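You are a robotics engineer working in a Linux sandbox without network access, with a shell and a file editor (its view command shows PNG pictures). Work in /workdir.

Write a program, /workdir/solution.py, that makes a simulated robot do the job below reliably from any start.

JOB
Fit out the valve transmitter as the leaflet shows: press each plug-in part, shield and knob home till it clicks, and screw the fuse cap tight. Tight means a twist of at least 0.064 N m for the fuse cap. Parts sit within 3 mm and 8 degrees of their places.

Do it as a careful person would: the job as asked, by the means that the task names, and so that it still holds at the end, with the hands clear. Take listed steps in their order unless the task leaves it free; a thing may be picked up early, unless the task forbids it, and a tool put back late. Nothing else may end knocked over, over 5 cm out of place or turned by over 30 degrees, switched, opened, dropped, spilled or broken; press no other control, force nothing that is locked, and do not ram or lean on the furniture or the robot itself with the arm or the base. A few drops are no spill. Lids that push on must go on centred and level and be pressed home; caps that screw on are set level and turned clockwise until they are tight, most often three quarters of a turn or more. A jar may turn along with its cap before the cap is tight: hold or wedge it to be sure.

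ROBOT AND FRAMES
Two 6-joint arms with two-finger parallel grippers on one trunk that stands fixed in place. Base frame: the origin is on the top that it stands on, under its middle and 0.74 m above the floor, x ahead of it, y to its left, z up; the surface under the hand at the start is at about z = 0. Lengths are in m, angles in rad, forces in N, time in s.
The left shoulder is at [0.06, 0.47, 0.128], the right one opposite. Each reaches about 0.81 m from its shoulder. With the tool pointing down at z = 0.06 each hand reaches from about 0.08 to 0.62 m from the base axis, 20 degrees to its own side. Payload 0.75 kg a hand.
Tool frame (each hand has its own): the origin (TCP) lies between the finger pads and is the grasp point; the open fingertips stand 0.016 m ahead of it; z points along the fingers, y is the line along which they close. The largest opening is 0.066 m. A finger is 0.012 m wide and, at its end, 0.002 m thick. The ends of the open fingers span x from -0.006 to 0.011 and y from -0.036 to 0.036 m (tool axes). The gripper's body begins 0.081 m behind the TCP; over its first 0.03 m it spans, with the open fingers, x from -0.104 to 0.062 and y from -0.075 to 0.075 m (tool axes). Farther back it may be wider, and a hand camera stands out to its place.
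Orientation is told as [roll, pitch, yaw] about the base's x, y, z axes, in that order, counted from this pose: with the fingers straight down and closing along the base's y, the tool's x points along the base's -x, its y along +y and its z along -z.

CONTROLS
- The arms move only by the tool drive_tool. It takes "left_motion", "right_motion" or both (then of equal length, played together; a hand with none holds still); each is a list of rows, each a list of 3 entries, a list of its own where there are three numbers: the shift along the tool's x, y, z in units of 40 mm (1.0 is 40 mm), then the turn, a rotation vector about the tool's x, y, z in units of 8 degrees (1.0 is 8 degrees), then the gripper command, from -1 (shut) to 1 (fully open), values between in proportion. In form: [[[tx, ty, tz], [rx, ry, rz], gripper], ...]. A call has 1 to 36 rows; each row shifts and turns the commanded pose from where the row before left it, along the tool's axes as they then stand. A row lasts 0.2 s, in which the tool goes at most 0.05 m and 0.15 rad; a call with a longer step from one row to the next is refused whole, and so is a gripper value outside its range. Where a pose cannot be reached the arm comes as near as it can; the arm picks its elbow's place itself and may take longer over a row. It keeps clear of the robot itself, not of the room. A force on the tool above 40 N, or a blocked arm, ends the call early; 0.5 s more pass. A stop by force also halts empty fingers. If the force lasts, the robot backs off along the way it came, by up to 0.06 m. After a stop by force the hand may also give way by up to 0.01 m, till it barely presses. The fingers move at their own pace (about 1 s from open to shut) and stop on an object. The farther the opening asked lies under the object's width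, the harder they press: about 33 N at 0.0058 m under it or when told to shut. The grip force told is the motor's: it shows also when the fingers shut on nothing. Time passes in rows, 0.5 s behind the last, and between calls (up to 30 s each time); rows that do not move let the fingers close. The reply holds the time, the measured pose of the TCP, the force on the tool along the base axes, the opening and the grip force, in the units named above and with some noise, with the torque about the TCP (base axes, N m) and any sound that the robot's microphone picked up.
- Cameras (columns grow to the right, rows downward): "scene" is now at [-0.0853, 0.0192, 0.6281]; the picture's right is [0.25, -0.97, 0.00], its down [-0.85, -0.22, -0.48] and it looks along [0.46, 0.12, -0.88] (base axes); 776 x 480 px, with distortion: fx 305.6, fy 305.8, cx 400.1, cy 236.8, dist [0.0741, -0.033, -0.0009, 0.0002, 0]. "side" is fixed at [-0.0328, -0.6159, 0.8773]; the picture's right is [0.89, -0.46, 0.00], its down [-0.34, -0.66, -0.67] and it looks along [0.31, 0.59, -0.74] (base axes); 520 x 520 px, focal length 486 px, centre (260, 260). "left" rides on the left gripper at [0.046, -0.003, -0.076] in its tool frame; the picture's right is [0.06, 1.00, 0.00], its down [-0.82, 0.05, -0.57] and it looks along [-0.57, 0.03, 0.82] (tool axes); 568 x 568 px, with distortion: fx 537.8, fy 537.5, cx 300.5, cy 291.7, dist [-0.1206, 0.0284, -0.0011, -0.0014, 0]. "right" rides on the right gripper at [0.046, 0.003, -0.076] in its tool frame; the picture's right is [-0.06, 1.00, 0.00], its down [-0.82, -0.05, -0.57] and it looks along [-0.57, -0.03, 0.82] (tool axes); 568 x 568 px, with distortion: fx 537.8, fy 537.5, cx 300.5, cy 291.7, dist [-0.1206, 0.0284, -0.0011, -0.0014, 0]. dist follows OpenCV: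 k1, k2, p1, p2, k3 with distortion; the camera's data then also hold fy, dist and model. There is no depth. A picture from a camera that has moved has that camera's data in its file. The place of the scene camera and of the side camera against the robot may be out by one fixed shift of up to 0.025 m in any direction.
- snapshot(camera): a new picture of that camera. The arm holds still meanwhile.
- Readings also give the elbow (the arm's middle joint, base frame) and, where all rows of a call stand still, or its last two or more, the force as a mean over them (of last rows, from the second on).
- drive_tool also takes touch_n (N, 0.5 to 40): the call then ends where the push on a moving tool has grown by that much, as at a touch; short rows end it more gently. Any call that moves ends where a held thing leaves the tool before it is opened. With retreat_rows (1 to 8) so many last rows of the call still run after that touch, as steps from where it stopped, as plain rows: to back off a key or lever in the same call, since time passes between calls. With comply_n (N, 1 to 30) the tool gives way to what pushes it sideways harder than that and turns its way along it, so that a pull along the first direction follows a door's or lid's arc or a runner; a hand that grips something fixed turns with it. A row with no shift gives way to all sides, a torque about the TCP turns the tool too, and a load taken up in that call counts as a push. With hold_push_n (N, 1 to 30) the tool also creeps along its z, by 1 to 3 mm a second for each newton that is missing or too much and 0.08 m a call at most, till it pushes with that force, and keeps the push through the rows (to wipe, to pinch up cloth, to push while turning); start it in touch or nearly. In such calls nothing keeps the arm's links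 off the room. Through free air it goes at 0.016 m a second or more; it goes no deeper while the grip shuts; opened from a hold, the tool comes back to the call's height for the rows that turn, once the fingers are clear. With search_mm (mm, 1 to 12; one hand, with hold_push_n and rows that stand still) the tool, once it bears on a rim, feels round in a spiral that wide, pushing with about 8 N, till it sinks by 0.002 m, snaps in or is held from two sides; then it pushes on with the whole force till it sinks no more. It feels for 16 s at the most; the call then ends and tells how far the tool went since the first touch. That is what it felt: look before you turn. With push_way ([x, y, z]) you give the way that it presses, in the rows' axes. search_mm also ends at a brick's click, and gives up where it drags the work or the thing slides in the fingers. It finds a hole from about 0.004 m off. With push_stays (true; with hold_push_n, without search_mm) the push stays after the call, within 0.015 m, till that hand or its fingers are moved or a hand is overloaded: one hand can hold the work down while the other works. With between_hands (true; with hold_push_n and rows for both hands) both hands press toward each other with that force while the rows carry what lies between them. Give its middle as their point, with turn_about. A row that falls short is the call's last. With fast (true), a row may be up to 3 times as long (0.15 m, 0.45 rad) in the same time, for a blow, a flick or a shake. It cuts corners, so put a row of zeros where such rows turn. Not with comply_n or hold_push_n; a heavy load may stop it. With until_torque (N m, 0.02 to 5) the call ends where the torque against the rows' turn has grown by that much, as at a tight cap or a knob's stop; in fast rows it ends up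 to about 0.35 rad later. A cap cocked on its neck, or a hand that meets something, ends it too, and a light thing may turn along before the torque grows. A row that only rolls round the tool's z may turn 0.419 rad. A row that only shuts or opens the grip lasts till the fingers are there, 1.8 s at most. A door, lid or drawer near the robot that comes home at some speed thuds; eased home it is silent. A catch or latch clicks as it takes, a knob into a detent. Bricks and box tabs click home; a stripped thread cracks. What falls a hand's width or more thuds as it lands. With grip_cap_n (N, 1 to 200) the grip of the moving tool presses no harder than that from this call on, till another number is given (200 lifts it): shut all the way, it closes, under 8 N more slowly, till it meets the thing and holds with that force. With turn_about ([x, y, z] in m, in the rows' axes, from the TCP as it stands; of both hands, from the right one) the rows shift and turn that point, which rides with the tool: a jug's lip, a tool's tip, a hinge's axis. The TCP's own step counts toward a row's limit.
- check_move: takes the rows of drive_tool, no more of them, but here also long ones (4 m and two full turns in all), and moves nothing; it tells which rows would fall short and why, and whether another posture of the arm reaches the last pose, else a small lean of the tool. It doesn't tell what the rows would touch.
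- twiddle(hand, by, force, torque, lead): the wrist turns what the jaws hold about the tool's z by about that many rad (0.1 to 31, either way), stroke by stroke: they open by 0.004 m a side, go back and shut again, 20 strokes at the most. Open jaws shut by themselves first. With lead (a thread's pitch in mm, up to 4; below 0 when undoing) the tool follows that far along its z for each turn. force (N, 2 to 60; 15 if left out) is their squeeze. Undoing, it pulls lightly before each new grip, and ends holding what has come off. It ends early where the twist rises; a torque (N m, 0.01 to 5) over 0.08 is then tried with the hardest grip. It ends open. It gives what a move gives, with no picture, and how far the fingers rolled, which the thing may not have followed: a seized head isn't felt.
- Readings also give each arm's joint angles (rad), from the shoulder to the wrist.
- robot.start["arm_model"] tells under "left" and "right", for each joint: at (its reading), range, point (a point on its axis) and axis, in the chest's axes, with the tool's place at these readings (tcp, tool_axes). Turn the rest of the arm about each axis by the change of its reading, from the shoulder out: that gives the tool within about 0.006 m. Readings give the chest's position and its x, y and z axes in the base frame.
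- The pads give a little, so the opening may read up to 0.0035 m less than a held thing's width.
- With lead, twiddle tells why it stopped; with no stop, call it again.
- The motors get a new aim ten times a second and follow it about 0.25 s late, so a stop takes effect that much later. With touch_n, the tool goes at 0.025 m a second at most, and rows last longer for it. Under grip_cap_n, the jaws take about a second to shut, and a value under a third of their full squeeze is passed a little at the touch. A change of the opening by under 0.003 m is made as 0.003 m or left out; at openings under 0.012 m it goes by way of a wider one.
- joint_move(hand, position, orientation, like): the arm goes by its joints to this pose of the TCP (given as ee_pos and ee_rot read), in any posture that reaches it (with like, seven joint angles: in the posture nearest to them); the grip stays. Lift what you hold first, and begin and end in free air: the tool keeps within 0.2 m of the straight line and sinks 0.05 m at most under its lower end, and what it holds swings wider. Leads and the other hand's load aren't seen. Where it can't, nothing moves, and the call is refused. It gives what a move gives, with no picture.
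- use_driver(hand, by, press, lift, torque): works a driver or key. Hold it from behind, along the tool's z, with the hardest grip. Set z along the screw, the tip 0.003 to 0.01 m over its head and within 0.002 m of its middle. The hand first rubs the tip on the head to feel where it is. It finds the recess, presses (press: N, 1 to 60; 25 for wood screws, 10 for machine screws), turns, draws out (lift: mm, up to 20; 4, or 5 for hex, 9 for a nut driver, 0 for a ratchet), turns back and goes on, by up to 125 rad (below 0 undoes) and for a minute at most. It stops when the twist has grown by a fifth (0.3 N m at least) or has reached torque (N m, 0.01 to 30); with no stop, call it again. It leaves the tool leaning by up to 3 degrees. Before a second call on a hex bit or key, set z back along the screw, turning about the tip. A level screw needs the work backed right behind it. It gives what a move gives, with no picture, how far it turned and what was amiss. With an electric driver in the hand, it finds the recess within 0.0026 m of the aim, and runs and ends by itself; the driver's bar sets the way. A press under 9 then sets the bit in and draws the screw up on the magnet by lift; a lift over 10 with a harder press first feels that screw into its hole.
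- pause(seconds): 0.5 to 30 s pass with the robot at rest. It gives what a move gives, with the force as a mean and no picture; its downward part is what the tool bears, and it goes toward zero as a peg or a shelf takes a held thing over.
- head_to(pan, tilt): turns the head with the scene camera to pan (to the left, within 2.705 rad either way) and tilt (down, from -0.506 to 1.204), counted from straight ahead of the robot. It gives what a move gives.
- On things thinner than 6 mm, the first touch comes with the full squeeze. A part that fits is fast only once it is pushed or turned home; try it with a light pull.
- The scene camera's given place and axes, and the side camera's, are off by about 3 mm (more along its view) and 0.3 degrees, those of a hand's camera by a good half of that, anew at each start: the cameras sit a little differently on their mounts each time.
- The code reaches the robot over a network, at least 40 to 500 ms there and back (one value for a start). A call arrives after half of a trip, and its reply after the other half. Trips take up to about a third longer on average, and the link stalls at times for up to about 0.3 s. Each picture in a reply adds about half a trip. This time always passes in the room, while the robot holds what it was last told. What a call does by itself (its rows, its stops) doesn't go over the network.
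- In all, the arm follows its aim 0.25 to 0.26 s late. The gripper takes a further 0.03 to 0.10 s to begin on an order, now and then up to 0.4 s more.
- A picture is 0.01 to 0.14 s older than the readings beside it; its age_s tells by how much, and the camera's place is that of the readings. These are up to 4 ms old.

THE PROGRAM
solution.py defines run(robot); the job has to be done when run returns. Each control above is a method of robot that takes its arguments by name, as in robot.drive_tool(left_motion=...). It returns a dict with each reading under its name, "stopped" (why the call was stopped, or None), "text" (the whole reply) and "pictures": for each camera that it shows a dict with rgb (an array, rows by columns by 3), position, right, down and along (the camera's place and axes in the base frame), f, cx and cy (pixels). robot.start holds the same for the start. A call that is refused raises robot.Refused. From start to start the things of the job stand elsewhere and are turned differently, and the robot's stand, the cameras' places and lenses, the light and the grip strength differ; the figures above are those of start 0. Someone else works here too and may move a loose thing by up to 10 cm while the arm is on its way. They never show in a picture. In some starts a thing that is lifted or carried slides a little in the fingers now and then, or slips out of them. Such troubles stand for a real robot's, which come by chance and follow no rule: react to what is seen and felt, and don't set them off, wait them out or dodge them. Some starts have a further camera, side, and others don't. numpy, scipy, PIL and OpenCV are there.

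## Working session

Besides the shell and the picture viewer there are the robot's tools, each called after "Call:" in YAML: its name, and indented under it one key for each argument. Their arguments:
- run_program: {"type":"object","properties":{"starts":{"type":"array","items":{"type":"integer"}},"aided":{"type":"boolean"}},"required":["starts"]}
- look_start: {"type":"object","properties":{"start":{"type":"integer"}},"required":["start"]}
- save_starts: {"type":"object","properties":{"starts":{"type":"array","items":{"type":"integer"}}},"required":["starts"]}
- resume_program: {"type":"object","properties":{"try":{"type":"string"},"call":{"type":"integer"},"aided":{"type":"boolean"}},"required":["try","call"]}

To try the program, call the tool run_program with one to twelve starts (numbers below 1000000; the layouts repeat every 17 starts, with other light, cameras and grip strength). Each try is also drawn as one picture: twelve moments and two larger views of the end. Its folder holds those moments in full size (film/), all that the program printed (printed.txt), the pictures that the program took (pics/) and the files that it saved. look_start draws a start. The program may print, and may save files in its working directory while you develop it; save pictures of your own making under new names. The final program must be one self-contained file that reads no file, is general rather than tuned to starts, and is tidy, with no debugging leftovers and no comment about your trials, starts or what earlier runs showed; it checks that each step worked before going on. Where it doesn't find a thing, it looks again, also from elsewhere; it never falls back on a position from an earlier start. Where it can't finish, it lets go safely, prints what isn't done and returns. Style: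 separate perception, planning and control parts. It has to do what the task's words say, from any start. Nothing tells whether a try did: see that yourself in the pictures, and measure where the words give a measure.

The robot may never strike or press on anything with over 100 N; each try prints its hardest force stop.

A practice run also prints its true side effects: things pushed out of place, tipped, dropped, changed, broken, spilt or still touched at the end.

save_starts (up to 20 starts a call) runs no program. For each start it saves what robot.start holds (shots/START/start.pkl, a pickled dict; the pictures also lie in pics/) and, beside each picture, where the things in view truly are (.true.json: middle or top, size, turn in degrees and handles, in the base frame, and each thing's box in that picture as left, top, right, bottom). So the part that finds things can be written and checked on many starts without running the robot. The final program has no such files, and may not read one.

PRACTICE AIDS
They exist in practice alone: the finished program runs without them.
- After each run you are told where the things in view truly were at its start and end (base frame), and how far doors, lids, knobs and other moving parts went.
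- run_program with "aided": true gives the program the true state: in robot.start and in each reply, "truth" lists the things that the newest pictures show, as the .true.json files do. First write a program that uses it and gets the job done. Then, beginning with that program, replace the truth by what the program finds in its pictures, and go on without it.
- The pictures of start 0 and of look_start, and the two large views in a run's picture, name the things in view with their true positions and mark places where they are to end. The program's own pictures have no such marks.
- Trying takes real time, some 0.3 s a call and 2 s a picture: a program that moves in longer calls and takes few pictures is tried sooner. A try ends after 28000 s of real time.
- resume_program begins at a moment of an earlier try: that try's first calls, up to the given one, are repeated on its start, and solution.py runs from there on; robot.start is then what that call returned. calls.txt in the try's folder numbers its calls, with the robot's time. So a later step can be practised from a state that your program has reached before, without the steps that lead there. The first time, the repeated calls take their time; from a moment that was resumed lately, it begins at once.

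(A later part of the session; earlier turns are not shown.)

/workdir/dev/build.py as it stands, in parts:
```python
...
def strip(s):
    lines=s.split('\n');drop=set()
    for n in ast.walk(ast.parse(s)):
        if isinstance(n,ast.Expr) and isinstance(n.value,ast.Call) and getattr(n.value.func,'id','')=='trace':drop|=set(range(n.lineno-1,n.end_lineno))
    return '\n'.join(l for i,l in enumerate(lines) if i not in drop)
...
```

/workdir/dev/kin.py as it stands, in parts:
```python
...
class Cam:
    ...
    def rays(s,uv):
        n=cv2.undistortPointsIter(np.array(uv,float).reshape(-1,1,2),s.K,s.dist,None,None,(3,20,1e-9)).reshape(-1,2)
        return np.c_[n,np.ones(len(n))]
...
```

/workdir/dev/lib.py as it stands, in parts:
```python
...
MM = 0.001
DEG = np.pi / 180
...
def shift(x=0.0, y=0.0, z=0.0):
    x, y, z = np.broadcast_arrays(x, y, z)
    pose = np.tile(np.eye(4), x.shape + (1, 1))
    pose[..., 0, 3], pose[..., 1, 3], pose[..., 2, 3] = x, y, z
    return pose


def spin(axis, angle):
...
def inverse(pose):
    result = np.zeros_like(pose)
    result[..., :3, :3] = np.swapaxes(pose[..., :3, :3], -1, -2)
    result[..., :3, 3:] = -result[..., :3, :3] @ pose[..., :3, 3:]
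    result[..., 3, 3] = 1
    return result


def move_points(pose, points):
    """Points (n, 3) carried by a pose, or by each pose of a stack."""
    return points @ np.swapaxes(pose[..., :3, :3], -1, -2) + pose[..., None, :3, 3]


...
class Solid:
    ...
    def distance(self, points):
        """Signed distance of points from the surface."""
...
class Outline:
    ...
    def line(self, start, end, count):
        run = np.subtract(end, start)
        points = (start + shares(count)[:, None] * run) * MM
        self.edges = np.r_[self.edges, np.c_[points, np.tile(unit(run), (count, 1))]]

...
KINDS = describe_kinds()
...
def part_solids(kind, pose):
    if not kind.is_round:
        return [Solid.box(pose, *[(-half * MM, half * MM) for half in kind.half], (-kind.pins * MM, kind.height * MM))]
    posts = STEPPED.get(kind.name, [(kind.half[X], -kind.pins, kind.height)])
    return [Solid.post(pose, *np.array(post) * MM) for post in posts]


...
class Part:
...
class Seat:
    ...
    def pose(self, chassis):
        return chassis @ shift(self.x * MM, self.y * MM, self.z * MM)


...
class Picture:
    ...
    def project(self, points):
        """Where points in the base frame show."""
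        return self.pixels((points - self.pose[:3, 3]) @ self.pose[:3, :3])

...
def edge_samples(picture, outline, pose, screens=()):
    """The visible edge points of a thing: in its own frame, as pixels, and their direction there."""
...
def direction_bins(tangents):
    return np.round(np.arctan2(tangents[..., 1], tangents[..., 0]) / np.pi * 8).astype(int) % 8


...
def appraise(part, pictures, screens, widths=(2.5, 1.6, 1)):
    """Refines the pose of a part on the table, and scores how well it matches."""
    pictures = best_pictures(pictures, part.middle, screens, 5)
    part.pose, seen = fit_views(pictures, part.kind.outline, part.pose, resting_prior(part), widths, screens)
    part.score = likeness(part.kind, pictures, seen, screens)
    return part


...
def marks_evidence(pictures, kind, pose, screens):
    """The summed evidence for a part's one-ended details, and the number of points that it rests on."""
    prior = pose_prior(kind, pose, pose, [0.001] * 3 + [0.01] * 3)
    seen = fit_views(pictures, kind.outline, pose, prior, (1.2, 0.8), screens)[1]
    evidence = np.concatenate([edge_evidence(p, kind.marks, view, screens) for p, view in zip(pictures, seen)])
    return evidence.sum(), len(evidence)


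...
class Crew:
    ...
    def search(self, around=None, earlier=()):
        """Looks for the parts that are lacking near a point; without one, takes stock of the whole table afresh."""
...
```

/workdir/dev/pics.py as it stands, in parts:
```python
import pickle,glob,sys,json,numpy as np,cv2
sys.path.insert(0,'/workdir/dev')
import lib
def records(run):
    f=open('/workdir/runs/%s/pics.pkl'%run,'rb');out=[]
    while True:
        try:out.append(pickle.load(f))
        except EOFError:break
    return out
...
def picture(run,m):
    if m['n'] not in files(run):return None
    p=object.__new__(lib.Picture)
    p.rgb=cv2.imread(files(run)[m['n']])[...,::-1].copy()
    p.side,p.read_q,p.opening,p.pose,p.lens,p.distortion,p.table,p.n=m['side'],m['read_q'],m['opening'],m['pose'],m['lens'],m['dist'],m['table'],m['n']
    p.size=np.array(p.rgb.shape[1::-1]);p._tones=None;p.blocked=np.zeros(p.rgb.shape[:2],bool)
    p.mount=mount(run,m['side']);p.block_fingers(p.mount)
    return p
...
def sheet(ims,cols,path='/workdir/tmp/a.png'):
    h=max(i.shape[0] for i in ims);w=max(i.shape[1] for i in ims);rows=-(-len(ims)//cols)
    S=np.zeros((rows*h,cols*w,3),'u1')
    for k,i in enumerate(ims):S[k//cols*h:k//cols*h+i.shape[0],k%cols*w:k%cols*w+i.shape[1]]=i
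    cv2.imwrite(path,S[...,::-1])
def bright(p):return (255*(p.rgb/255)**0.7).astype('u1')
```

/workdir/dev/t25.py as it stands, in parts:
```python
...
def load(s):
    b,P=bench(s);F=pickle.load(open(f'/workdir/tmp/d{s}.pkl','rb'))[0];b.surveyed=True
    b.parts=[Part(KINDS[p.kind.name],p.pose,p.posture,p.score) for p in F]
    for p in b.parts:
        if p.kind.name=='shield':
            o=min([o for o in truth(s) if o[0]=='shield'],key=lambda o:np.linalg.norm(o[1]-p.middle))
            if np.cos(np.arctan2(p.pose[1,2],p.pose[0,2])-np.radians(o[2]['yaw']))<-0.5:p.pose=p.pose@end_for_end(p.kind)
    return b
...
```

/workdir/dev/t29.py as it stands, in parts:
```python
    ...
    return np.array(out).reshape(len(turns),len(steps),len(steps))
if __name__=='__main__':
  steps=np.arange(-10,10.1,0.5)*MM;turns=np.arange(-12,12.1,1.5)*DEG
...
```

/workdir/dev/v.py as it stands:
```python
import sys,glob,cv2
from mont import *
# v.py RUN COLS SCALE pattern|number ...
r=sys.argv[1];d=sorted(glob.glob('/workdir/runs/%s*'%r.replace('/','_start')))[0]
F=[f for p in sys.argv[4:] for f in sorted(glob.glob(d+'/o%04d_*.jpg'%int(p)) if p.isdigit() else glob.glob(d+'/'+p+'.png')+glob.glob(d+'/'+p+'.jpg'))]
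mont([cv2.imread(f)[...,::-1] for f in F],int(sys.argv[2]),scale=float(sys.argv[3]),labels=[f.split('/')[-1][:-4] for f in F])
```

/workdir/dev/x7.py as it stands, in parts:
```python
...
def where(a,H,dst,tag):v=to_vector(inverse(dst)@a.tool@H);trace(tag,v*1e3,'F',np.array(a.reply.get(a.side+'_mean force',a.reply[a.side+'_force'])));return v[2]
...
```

View /workdir/tmp/a.png

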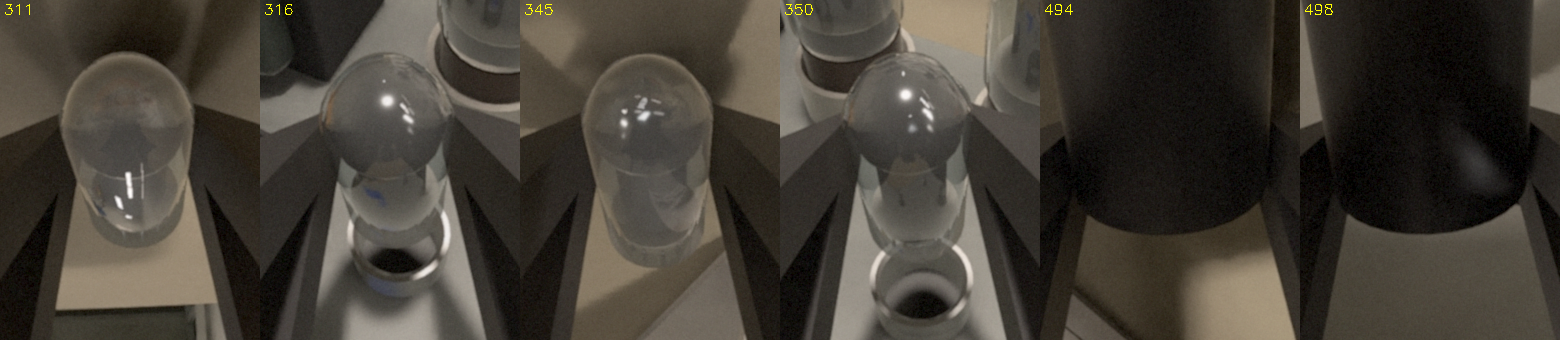

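```bash
cd /workdir && cat > dev/t30.py <<'E'
import sys;sys.path.insert(0,'/workdir/dev')
from lib import *
import pics,time,lib
class Straight:
    """edge maps of the undistorted picture at half size"""
    def __init__(s,picture):
        tones=cv2.undistort(picture.tones,picture.lens,picture.distortion);blocked=cv2.undistort(picture.blocked.astype('u1'),picture.lens,picture.distortion)>0
        t=cv2.resize(tones,None,fx=.5,fy=.5,interpolation=cv2.INTER_AREA)
        gx, gy = cv2.Sobel(t, -1, 1, 0) / 8, cv2.Sobel(t, -1, 0, 1) / 8;maps=[]
        for a in np.arange(8)*np.pi/8:
            c,n=np.float32(np.cos(a)),np.float32(np.sin(a))
            k=np.zeros((9,9),'f4');cv2.line(k,(int(round(4-3*c)),int(round(4-3*n))),(int(round(4+3*c)),int(round(4+3*n))),1.0);k/=k.sum()
            across=np.linalg.norm(cv2.filter2D(c*gy-n*gx,-1,k),axis=2);along=cv2.blur(np.linalg.norm(c*gx+n*gy,axis=2),(3,3))
            e=np.maximum(across-AL*along,0);maps.append(e/(e+SAT))
        m=np.array([cv2.GaussianBlur(a,(0,0),0.7)-cv2.GaussianBlur(a,(0,0),3) for a in maps]);m[:,blocked[::2,::2]]=0;m[:,[0,1,2,-3,-2,-1]]=0;m[:,:,[0,1,2,-3,-2,-1]]=0
        s.m=m;s.f=picture.lens[0,0]/2;s.c=picture.lens[:2,2]/2-0.25
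AL,SAT=1.2,4
class Imprint:
    def __init__(s,picture,kind,pose):
        E=Straight(picture);best=E.m.max(0);way=E.m.argmax(0)
        v,u=np.nonzero(best>0.08);rays=np.c_[(np.c_[u,v]-E.c)/E.f,np.ones(len(u))];st=best[v,u];bins=way[v,u]
        view=inverse(picture.pose)@pose;solids=part_solids(kind,view)
        depth=np.full(len(rays),0.02);least=np.full(len(rays),1.0);at=depth.copy()
        for _ in range(30):
            d=np.min([so.distance(rays*depth[:,None]) for so in solids],0)
            at=np.where(d<least,depth,at);least=np.minimum(least,d);depth=depth+np.clip(d,0,0.02)/1.2
        keep=np.flatnonzero(least<0.0007);keep=keep[np.argsort(-st[keep])]
        cell=(u[keep]//3+1000*(v[keep]//3));keep=keep[np.sort(np.unique(cell,return_index=True)[1])][:350]
        pts=move_points(inverse(view),rays[keep]*at[keep,None]);b=bins[keep];w=st[keep]
        w=w/np.sqrt(np.bincount(b,w,8)[b]+1);w/=w.sum()+0.5
        p2,px,t=edge_samples(picture,kind.outline,pose)
        s.points=np.r_[pts,p2];s.bins=np.r_[b,direction_bins(t)];s.w=np.c_[np.r_[w,np.zeros(len(p2))],np.r_[0*w,np.full(len(p2),1/(len(p2)+15))]].astype('f4')
def scores(im,picture,pose,plane,steps,turns):
    E=Straight(picture);m=E.m;H=m.shape[1];flat=m.ravel();into=inverse(picture.pose)
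    slides=(np.stack(np.meshgrid(steps,steps,indexing='ij'),-1).reshape(-1,2)@(into@plane)[:3,:2].T).astype('f4');out=[]
    f=np.float32(E.f);c=(E.c+0.5).astype('f4')
    for turn in turns:
        p=move_points(into@plane@spin(Z,turn)@inverse(plane)@pose,im.points).astype('f4')
        k=f/(p[:,2]+slides[:,2:]);u=np.clip((p[:,0]+slides[:,:1])*k+c[0],0,H-1).astype('i4');v=np.clip((p[:,1]+slides[:,1:2])*k+c[1],0,H-1).astype('i4')
        out.append(flat[(im.bins*H+v)*H+u]@im.w)
    return np.array(out).reshape(len(turns),len(steps),len(steps),2)
steps=np.arange(-12,12.1,0.5)*MM;turns=np.arange(-12,12.1,1.5)*DEG
if __name__=='__main__':
  import pickle;out=[]
  for r in sys.argv[1:]:
    im=None;last=None
    for m,tag,W,k,*T in pics.records(r):
        if tag not in('ref','held'):
            if tag=='pre':im=None
            continue
        if r[:3]=='023' and m['n'] not in (206,208):continue
        p=pics.picture(r,m)
        if p is None:continue
        tool=p.pose@inverse(p.mount)
        if tag=='ref' or im is None:
            im=Imprint(p,KINDS[k] if k in KINDS else None,W[0]);held=inverse(tool)@W[0];cnt=0;down0=-tool[2,[0,2]]
            continue
        cnt+=1
        if cnt>2:continue
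        plane=tool@shift(z=0.007)@spin(X,np.pi/2);t0=time.time()
        S=scores(im,p,tool@held,plane,steps,turns)*100
        out.append((r,m['n'],k,S.astype('f2'),held,down0,-tool[2,[0,2]]))
  pickle.dump(out,open('/workdir/tmp/slides.pkl','wb'))
E
cat > dev/t31.py <<'E'
import pickle,numpy as np,sys
sys.path.insert(0,'/workdir/dev')
from t30 import *
G=np.stack(np.meshgrid(turns/DEG,steps/MM,steps/MM,indexing='ij'),-1)
for r,n,k,S,held,d0,d1 in pickle.load(open('/workdir/tmp/slides.pkl','rb')):
    S=S.astype('f4');T=S.sum(-1);dist=np.hypot(G[...,1],G[...,2])
    M=T/T.max()-0.012*abs(G[...,0])-0.1*(1-np.exp(-(dist/1.5)**2))-0.004*dist
    i=np.unravel_index(M.argmax(),M.shape);j=np.unravel_index(T.argmax(),T.shape)
    near=T[(dist<1.2)&(abs(G[...,0])<2)].max()
    if np.abs(G[i]).max()>0.6 or near/T.max()<0.97:print(r[-1],n,k[:8],'near %.2f of %.1f'%(near/T.max(),T.max()),'pick',G[i],S[i].round(1),'raw',G[j],'down',d0.round(1),d1.round(1))
E
export OMP_NUM_THREADS=1 OPENBLAS_NUM_THREADS=1; time python dev/t30.py 024_start7 024_start2 023_start7; python dev/t31.py
```

```text
7 289 cooler near 0.97 of 24.2 pick [0. 0. 0.] [15.7  7.8] raw [ 0.   0.5 -1.5] down [0.4 0.9] [0.4 0.9]
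7 313 small va near 1.00 of 27.9 pick [ 1.5 -0.5  0.5] [16.2 11.7] raw [ 1.5 -0.5  0.5] down [0.6 0.8] [0.6 0.8]
7 316 small va near 0.87 of 13.5 pick [ 0.   0.5 -1. ] [6.4 5.3] raw [10.5 -1.5 -1. ] down [0.6 0.8] [-0.8  0.6]
7 347 small va near 1.00 of 21.1 pick [ 1.5  0.  -0.5] [12.8  8.2] raw [ 1.5 -1.   1. ] down [0.4 0.9] [0.4 0.9]
7 381 small va near 1.00 of 26.3 pick [1.5 0.  0. ] [16.2 10.1] raw [1.5 0.  0. ] down [-0.3  0.9] [-0.3  0.9]
7 496 shield near 0.48 of 18.6 pick [-4.5 -0.5 -1. ] [ 1.5 17.1] raw [-4.5 -0.5 -1. ] down [0. 1.] [-0.  1.]
7 498 shield near 0.70 of 22.5 pick [-7.5 -0.5  0. ] [ 3.1 19.2] raw [-3.  0. -2.] down [0. 1.] [ 1. -0.]
7 540 relay near 1.00 of 34.4 pick [1.5 0.5 0.5] [13.  21.4] raw [1.5 0.5 0.5] down [0.7 0.7] [-0.7  0.7]
2 219 cooler near 1.00 of 35.5 pick [ 0.   0.5 -1. ] [25.  10.5] raw [ 0.   0.5 -1. ] down [0.6 0.8] [0.6 0.8]
2 529 small va near 1.00 of 23.6 pick [-1.5  0.5 -0.5] [12.9 10.4] raw [-1.5  0.5 -1. ] down [-0.4  0.9] [0.9 0.4]
2 577 small va near 1.00 of 27.4 pick [ 1.5 -0.5  0. ] [16.2 11.1] raw [ 1.5 -0.5  0. ] down [0.6 0.8] [0.6 0.8]
2 579 small va near 1.00 of 13.5 pick [ 0.   0.5 -1. ] [6.8 6.8] raw [ 0.   0.5 -1. ] down [0.6 0.8] [-0.8  0.6]
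2 626 small va near 0.97 of 26.8 pick [ 1.5 -0.5  0. ] [13.4 12.5] raw [ 1.5 -1.   1. ] down [0.5 0.9] [0.5 0.9]
2 628 small va near 0.92 of 14.7 pick [ 1.5 -0.5  0. ] [3.7 9.7] raw [ 3.  -2.5  3. ] down [0.5 0.9] [-0.9  0.5]
2 878 shield near 1.00 of 35.7 pick [-1.5  0.   0. ] [20.5 15. ] raw [-1.5  0.5  0. ] down [-0.4  0.9] [-0.4  0.9]
2 931 shield near 0.95 of 35.7 pick [ 0.  -1.   1.5] [16.3 19.1] raw [ 0.  -1.5  2.5] down [-0.6  0.8] [0.8 0.7]
2 1054 shield near 1.00 of 35.3 pick [ 0.  -0.5  1. ] [17.1 18.2] raw [ 0.  -0.5  1. ] down [-0.6  0.8] [0.8 0.6]
2 1169 shield near 0.99 of 32.3 pick [1.5 0.  0. ] [14.7 16.9] raw [-1.5 -0.5  1.5] down [-0.4  0.9] [0.9 0.4]
7 208 output v near 0.15 of 27.3 pick [0. 1. 5.] [14.2 13.1] raw [0. 1. 5.] down [0.4 0.9] [0.4 0.9]
real	0m17.453s
user	0m16.954s
sys	0m0.864s
```

```bash
cd /workdir && grep -B8 -A12 "TRUE #498" runs/024_start7/out.txt | cut -c1-170 | grep -v settle; ls runs/024_start7/o04[89]* ; python dev/v.py 024/7 4 0.65 484 485 486 487 494 498 500
```

```text
   shut 27.9 31.0 [-0.3  0.1  4.3  4.1 -4.7  5.8]
   TRUE ref (array([ 2.2, -2.2,  4.4]), (90, -114.0)) 89.805
   TRUE #496 [ 1.2  0.  -0.3] (90, 49.0) 90.502 down [-0.  0.  1.]
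   in hand 0.162 [-0.9 -0.4 -0.5 -2.4  5.6 -0. ] 27.9
   ADAPT [ 0.1  0.  -4.3  1.7 -6.  -0. ]
travel right 3 None [-3.3  1.  -7.1 -7.2 -0.1  7.1]
   TRUE #498 [ 6.9 -1.  -4.3] (0, -90.0) 0.069 down [ 1.  0. -0.]
   SLID
   in hand 0.401 [-5.2  0.  -6.5  0.6  5.5 -0. ] 28.1
   ADAPT [-6.5  0.   4.8 -0.  -5.5 -0.6]
travel right 3 None [-5.1 -7.8 -1.6 -9.5 -2.9  7.8]
   TRUE #500 [-0.2  0.3  0.7] (0, -105.0) 0.167 down [ 1.  0. -0.]
   in hand 0.337 [0.  0.  0.7 0.1 0.1 0. ] 28.1
   chassis [ 0. -0.] 0.0 0
runs/024_start7/o0486_after.jpg
runs/024_start7/o0488_pre.jpg
runs/024_start7/o0494_ref.jpg
runs/024_start7/o0496_held.jpg
runs/024_start7/o0498_held.jpg
```

View /workdir/tmp/a.png

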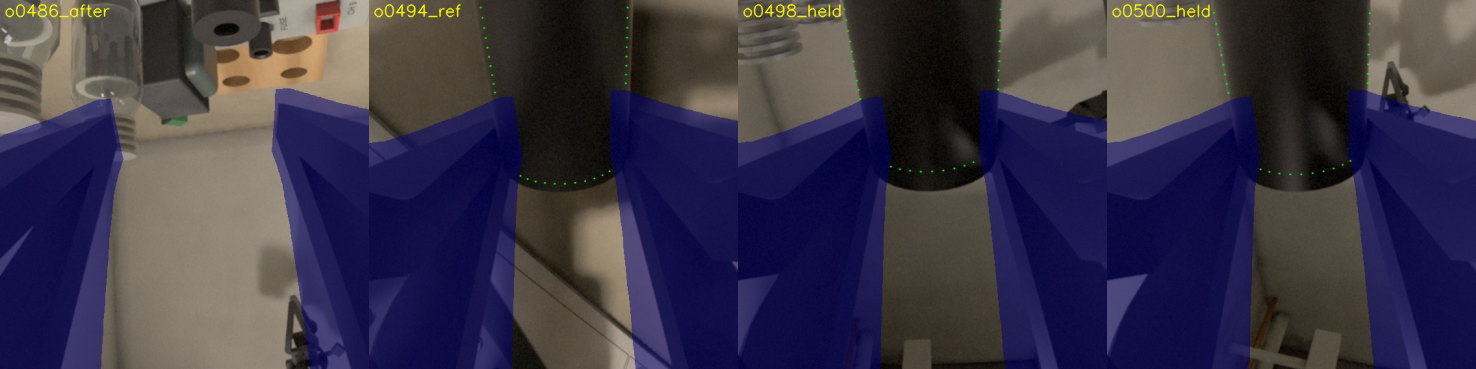

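```bash
cd /workdir && cat > dev/t32.py <<'E'
import sys;sys.path.insert(0,'/workdir/dev')
from lib import *
import pics,lib
ims=[]
for r in sys.argv[1:]:
    R=pics.records(r)
    for m,tag,W,k,*T in R:
        if tag not in('pre','examine') or k not in ('small valve','shield','coil') or abs(W[0][2,2])>.5:continue
        p=pics.picture(r,m)
        if p is None:continue
        kind=KINDS[k];part=Part(kind,W[0],'lying')
        turned = part.pose @ shift(z=part.kind.height * MM) @ spin(int(np.abs(part.pose[Z, :2]).argmax()), np.pi)
        both = [appraise(Part(part.kind, pose, part.posture), [p], ()) for pose in (part.pose, turned)]
        ev=[marks_evidence([p],kind,c.pose,()) for c in both]
        print(r,m['n'],tag,k,'d%.0f'%(np.linalg.norm(p.pose[:3,3]-part.middle)*1e3),'score',[round(c.score,2) for c in both],'marks',[(round(float(a/max(b,1)),2),b) for a,b in ev])
        if k=='small valve':
            c=p.project(part.middle).astype(int);im=np.pad(pics.bright(p),((150,150),(150,150),(0,0)))[c[1]:c[1]+300,c[0]+50:c[0]+250].copy();cv2.putText(im,r[-1]+' %d'%m['n'],(3,14),0,0.5,(255,255,0),1);ims.append(im)
pics.sheet(ims[:16],8)
E
python dev/t32.py 024_start7 024_start2
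```

```text
024_start7 115 pre coil d134 score [0.41, 0.39] marks [(0.0, 2), (0.03, 64)]
024_start7 302 pre small valve d118 score [0.46, 0.31] marks [(0.0, 3), (0.0, 0)]
024_start7 335 pre small valve d123 score [0.41, 0.19] marks [(0.24, 8), (0.0, 0)]
024_start7 371 pre small valve d133 score [0.35, 0.18] marks [(0.66, 61), (0.02, 56)]
024_start7 402 examine shield d204 score [0.69, 0.68] marks [(0.78, 20), (0.0, 0)]
024_start7 404 examine shield d194 score [0.57, 0.55] marks [(0.0, 0), (0.07, 20)]
024_start7 406 examine shield d202 score [0.62, 0.63] marks [(0.0, 0), (0.05, 20)]
024_start7 408 examine shield d187 score [0.58, 0.57] marks [(0.82, 20), (0.0, 0)]
024_start7 410 examine shield d201 score [0.68, 0.67] marks [(0.37, 20), (0.0, 0)]
024_start7 412 examine shield d196 score [0.69, 0.68] marks [(0.0, 0), (0.08, 20)]
024_start7 414 pre shield d146 score [0.61, 0.61] marks [(0.5, 13), (0.0, 0)]
024_start7 452 pre shield d138 score [0.46, 0.46] marks [(0.66, 20), (0.0, 0)]
024_start7 488 pre shield d124 score [0.0, 0.0] marks [(0.0, 0), (0.0, 0)]
024_start2 119 pre coil d132 score [0.42, 0.41] marks [(0.0, 0), (0.0, 58)]
024_start2 255 pre small valve d117 score [0.42, 0.25] marks [(0.0, 0), (0.02, 13)]
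024_start2 275 pre small valve d130 score [0.38, 0.23] marks [(0.05, 45), (0.21, 64)]
024_start2 510 examine small valve d192 score [0.42, 0.34] marks [(0.3, 20), (0.03, 64)]
024_start2 512 examine small valve d193 score [0.28, 0.4] marks [(0.22, 64), (0.0, 18)]
024_start2 515 pre small valve d128 score [0.42, 0.25] marks [(0.5, 64), (0.0, 54)]
024_start2 548 pre small valve d130 score [0.45, 0.22] marks [(0.67, 41), (0.01, 64)]
024_start2 568 pre small valve d116 score [0.45, 0.31] marks [(0.0, 3), (0.0, 0)]
024_start2 596 pre small valve d118 score [0.5, 0.29] marks [(0.0, 0), (0.0, 14)]
024_start2 617 pre small valve d118 score [0.49, 0.34] marks [(0.31, 6), (0.0, 0)]
024_start2 647 examine shield d195 score [0.69, 0.69] marks [(0.0, 0), (0.06, 20)]
024_start2 649 examine shield d194 score [0.61, 0.6] marks [(0.71, 20), (0.0, 0)]
024_start2 651 examine shield d200 score [0.68, 0.68] marks [(0.79, 20), (0.0, 0)]
024_start2 653 examine shield d202 score [0.62, 0.63] marks [(0.0, 0), (0.09, 20)]
024_start2 655 examine shield d194 score [0.56, 0.56] marks [(0.0, 0), (0.04, 20)]
024_start2 657 examine shield d202 score [0.65, 0.64] marks [(0.84, 20), (0.0, 0)]
024_start2 659 pre shield d170 score [0.64, 0.64] marks [(0.51, 20), (0.0, 0)]
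024_start2 867 pre shield d134 score [0.64, 0.64] marks [(0.0, 0), (0.0, 0)]
024_start2 917 pre shield d134 score [0.57, 0.56] marks [(0.84, 20), (0.0, 0)]
024_start2 1039 pre shield d134 score [0.56, 0.55] marks [(0.8, 20), (0.0, 0)]
024_start2 1153 pre shield d130 score [0.37, 0.38] marks [(0.0, 0), (0.0, 0)]
024_start2 1238 examine shield d190 score [0.7, 0.69] marks [(0.0, 0), (0.09, 20)]
024_start2 1240 examine shield d202 score [0.68, 0.68] marks [(0.83, 20), (0.0, 0)]
024_start2 1242 pre shield d130 score [0.56, 0.57] marks [(0.71, 20), (0.0, 0)]
```

View /workdir/tmp/a.png

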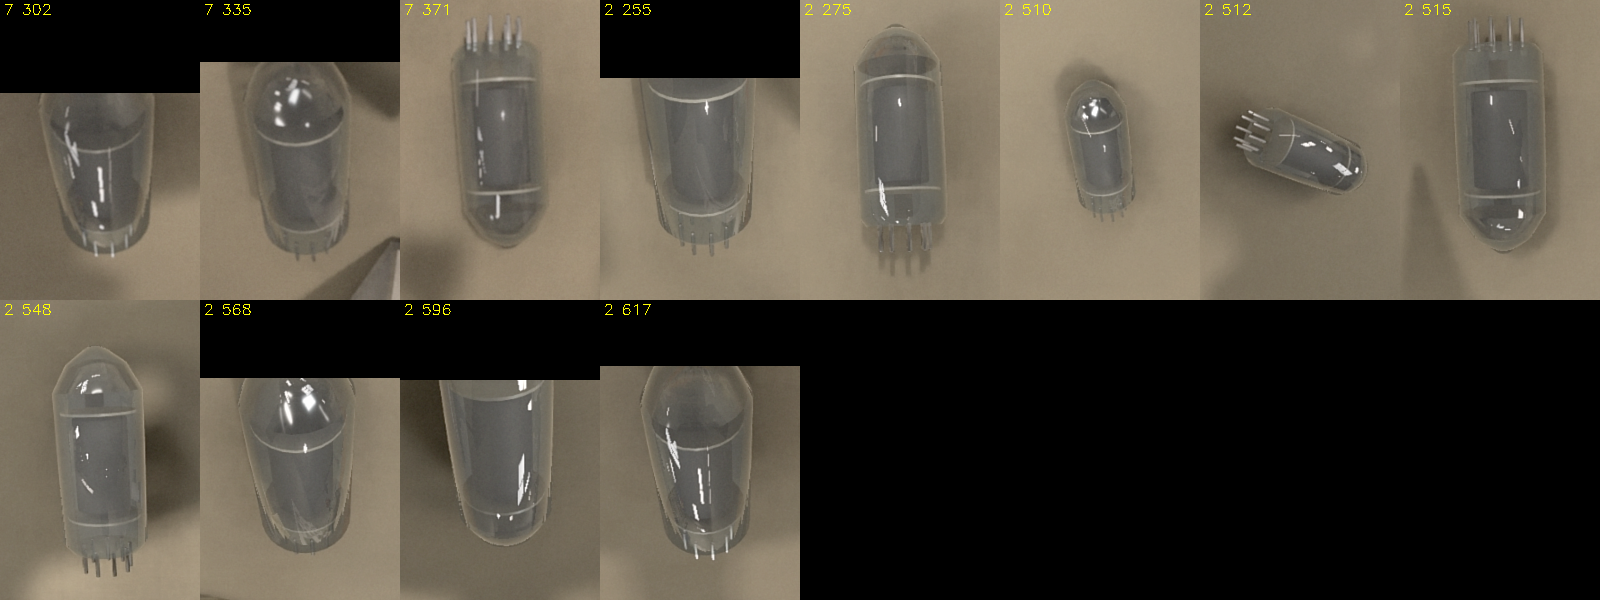

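```bash
cd /workdir && cat > dev/sinks.py <<'E'
import sys,re,glob
for r in sys.argv[1:]:
  for d in sorted(glob.glob('/workdir/runs/%s*'%r.replace('/','_start'))):
    k='';line=''
    for l in open(d+'/out.txt'):
        if l.startswith('MOVE'):k=l.split()[3]+' '+re.search(r'tau (\S+)',l).group(1)
        if 'hover' in l:
            if line:print(line)
            line='%s %s:'%(d.split('/')[-1][-6:],k)
        m=re.match(r'\s+sink (\S+) \[(.*?)\]',l)
        if m:line+=' %s@%.1f'%(m.group(1),float(m.group(2).split()[2]))
        if 'HEARD' in l and line:line+=' '+re.sub(r"[\[\]' ]",'',l.split('HEARD')[1].strip())
    print(line)
E
python dev/sinks.py 024/7 | cut -c1-220; python dev/sinks.py 024/2 023/1 | grep -E "coil|output" | cut -c1-220; grep -h HEARD runs/02*/out.txt | sort | uniq -c
```

```text
start7 coil -60: 0@5.4 0@1.9 0@1.4 3@1.0 6@1.0 9@0.9 12@0.8 snap 15@0.0
start7 output 60: 0@6.5 0@1.3 0@1.2 3@1.0 6@1.0 9@0.9 12@0.9 15@0.8 snap 18@0.4
start7 output 40: 0@8.7 0@2.3 0@1.8 3@1.7 6@1.5 9@1.4 12@1.2 15@1.1 snap 18@0.3
start7 cooler -40: 0@7.5 pop 0@5.9 snap
start7 cooler -25: 0@6.3 0@5.3 pop snap
start7 small 55: 0@9.0 0@1.7 0@1.5 3@1.4 6@1.3 9@1.4 12@1.2 15@1.1 snap 18@0.2
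start7 small 65: 0@9.9 0@2.0 0@1.6 3@1.2 6@1.1 9@1.0 12@1.0 15@0.8 18@0.7 snap 21@-0.3
start7 small -70: 0@8.1 0@3.2 0@2.7 3@1.9 6@1.8 9@1.7 12@1.6 15@1.5 18@1.3 snap 21@0.3
start7 shield 40: 0@14.6 0@5.8 0@2.3 0@1.9 3@1.6 6@1.6 9@1.5 12@1.5 15@1.5 snap 18@0.4
start7 shield -50: 0@15.5 0@6.6 0@2.7 0@1.5 0@1.6 3@1.5 6@1.2 9@1.1 12@0.7 snap 15@0.2
start7 shield -90: 0@14.0 0@4.4 0@0.4 0@-1.5 0@-2.4 3@-2.5 6@-2.5 9@-2.6 12@-2.7 15@-2.8 18@-3.1 21@-5.3 snap 21@-7.2
start7 relay 45: 0@7.2 0@5.6 0@5.4 3@5.0 6@4.1 9@3.9 12@3.7 snap 15@-0.2
start2 coil -70: 0@8.0 0@8.1 3@7.8 6@2.2 6@2.2 9@2.1 12@2.0 15@1.9 snap 18@1.2
start2 output 70: 0@7.9 0@1.6 0@1.6 3@1.6 6@1.5 9@1.4 12@1.4 15@1.4 18@1.3 21@1.2 snap 24@0.3
start2 output -80: 0@6.8 0@2.3 0@2.2 3@2.2 6@1.9 9@1.9 12@1.8 15@1.6 snap 18@0.5
start1 coil -60: 0@5.0 0@0.4 0@-2.5 0@-3.1 3@-8.9 3@-9.2 6@-9.3 9@-9.3 12@-9.2 15@-9.3 18@-9.4 21@-9.5 24@-9.6 27@-9.7 30@-9.8
start1 coil -60: 0@0.9 0@-3.9 0@-6.7 0@-9.3 0@-9.5 3@-9.9 6@-10.0 9@-10.0 12@-10.1 15@-10.2 18@-10.3 21@-10.3 24@-10.4 27@-10.6 30@-10.7
start1 coil -60: 0@4.0 0@-1.0 0@-5.7 0@-8.8 0@-9.2 3@-9.7 6@-9.8 9@-10.8 9@-10.8 12@-11.1 15@-11.2 18@-11.3 21@-11.5 snap 24@-18.7
start1 output -60: 0@12.1 0@7.5 0@3.2 0@2.0 0@1.9 3@1.8 6@1.5 9@1.2 12@1.1 15@1.0 18@0.7 snap 21@0.2
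start1 output 40: 0@7.9 0@8.3 3@3.9 3@1.7 3@1.5 6@1.4 9@1.3 12@1.2 15@1.0 snap 18@-0.0
      5    HEARD pop
     32    HEARD snap
```

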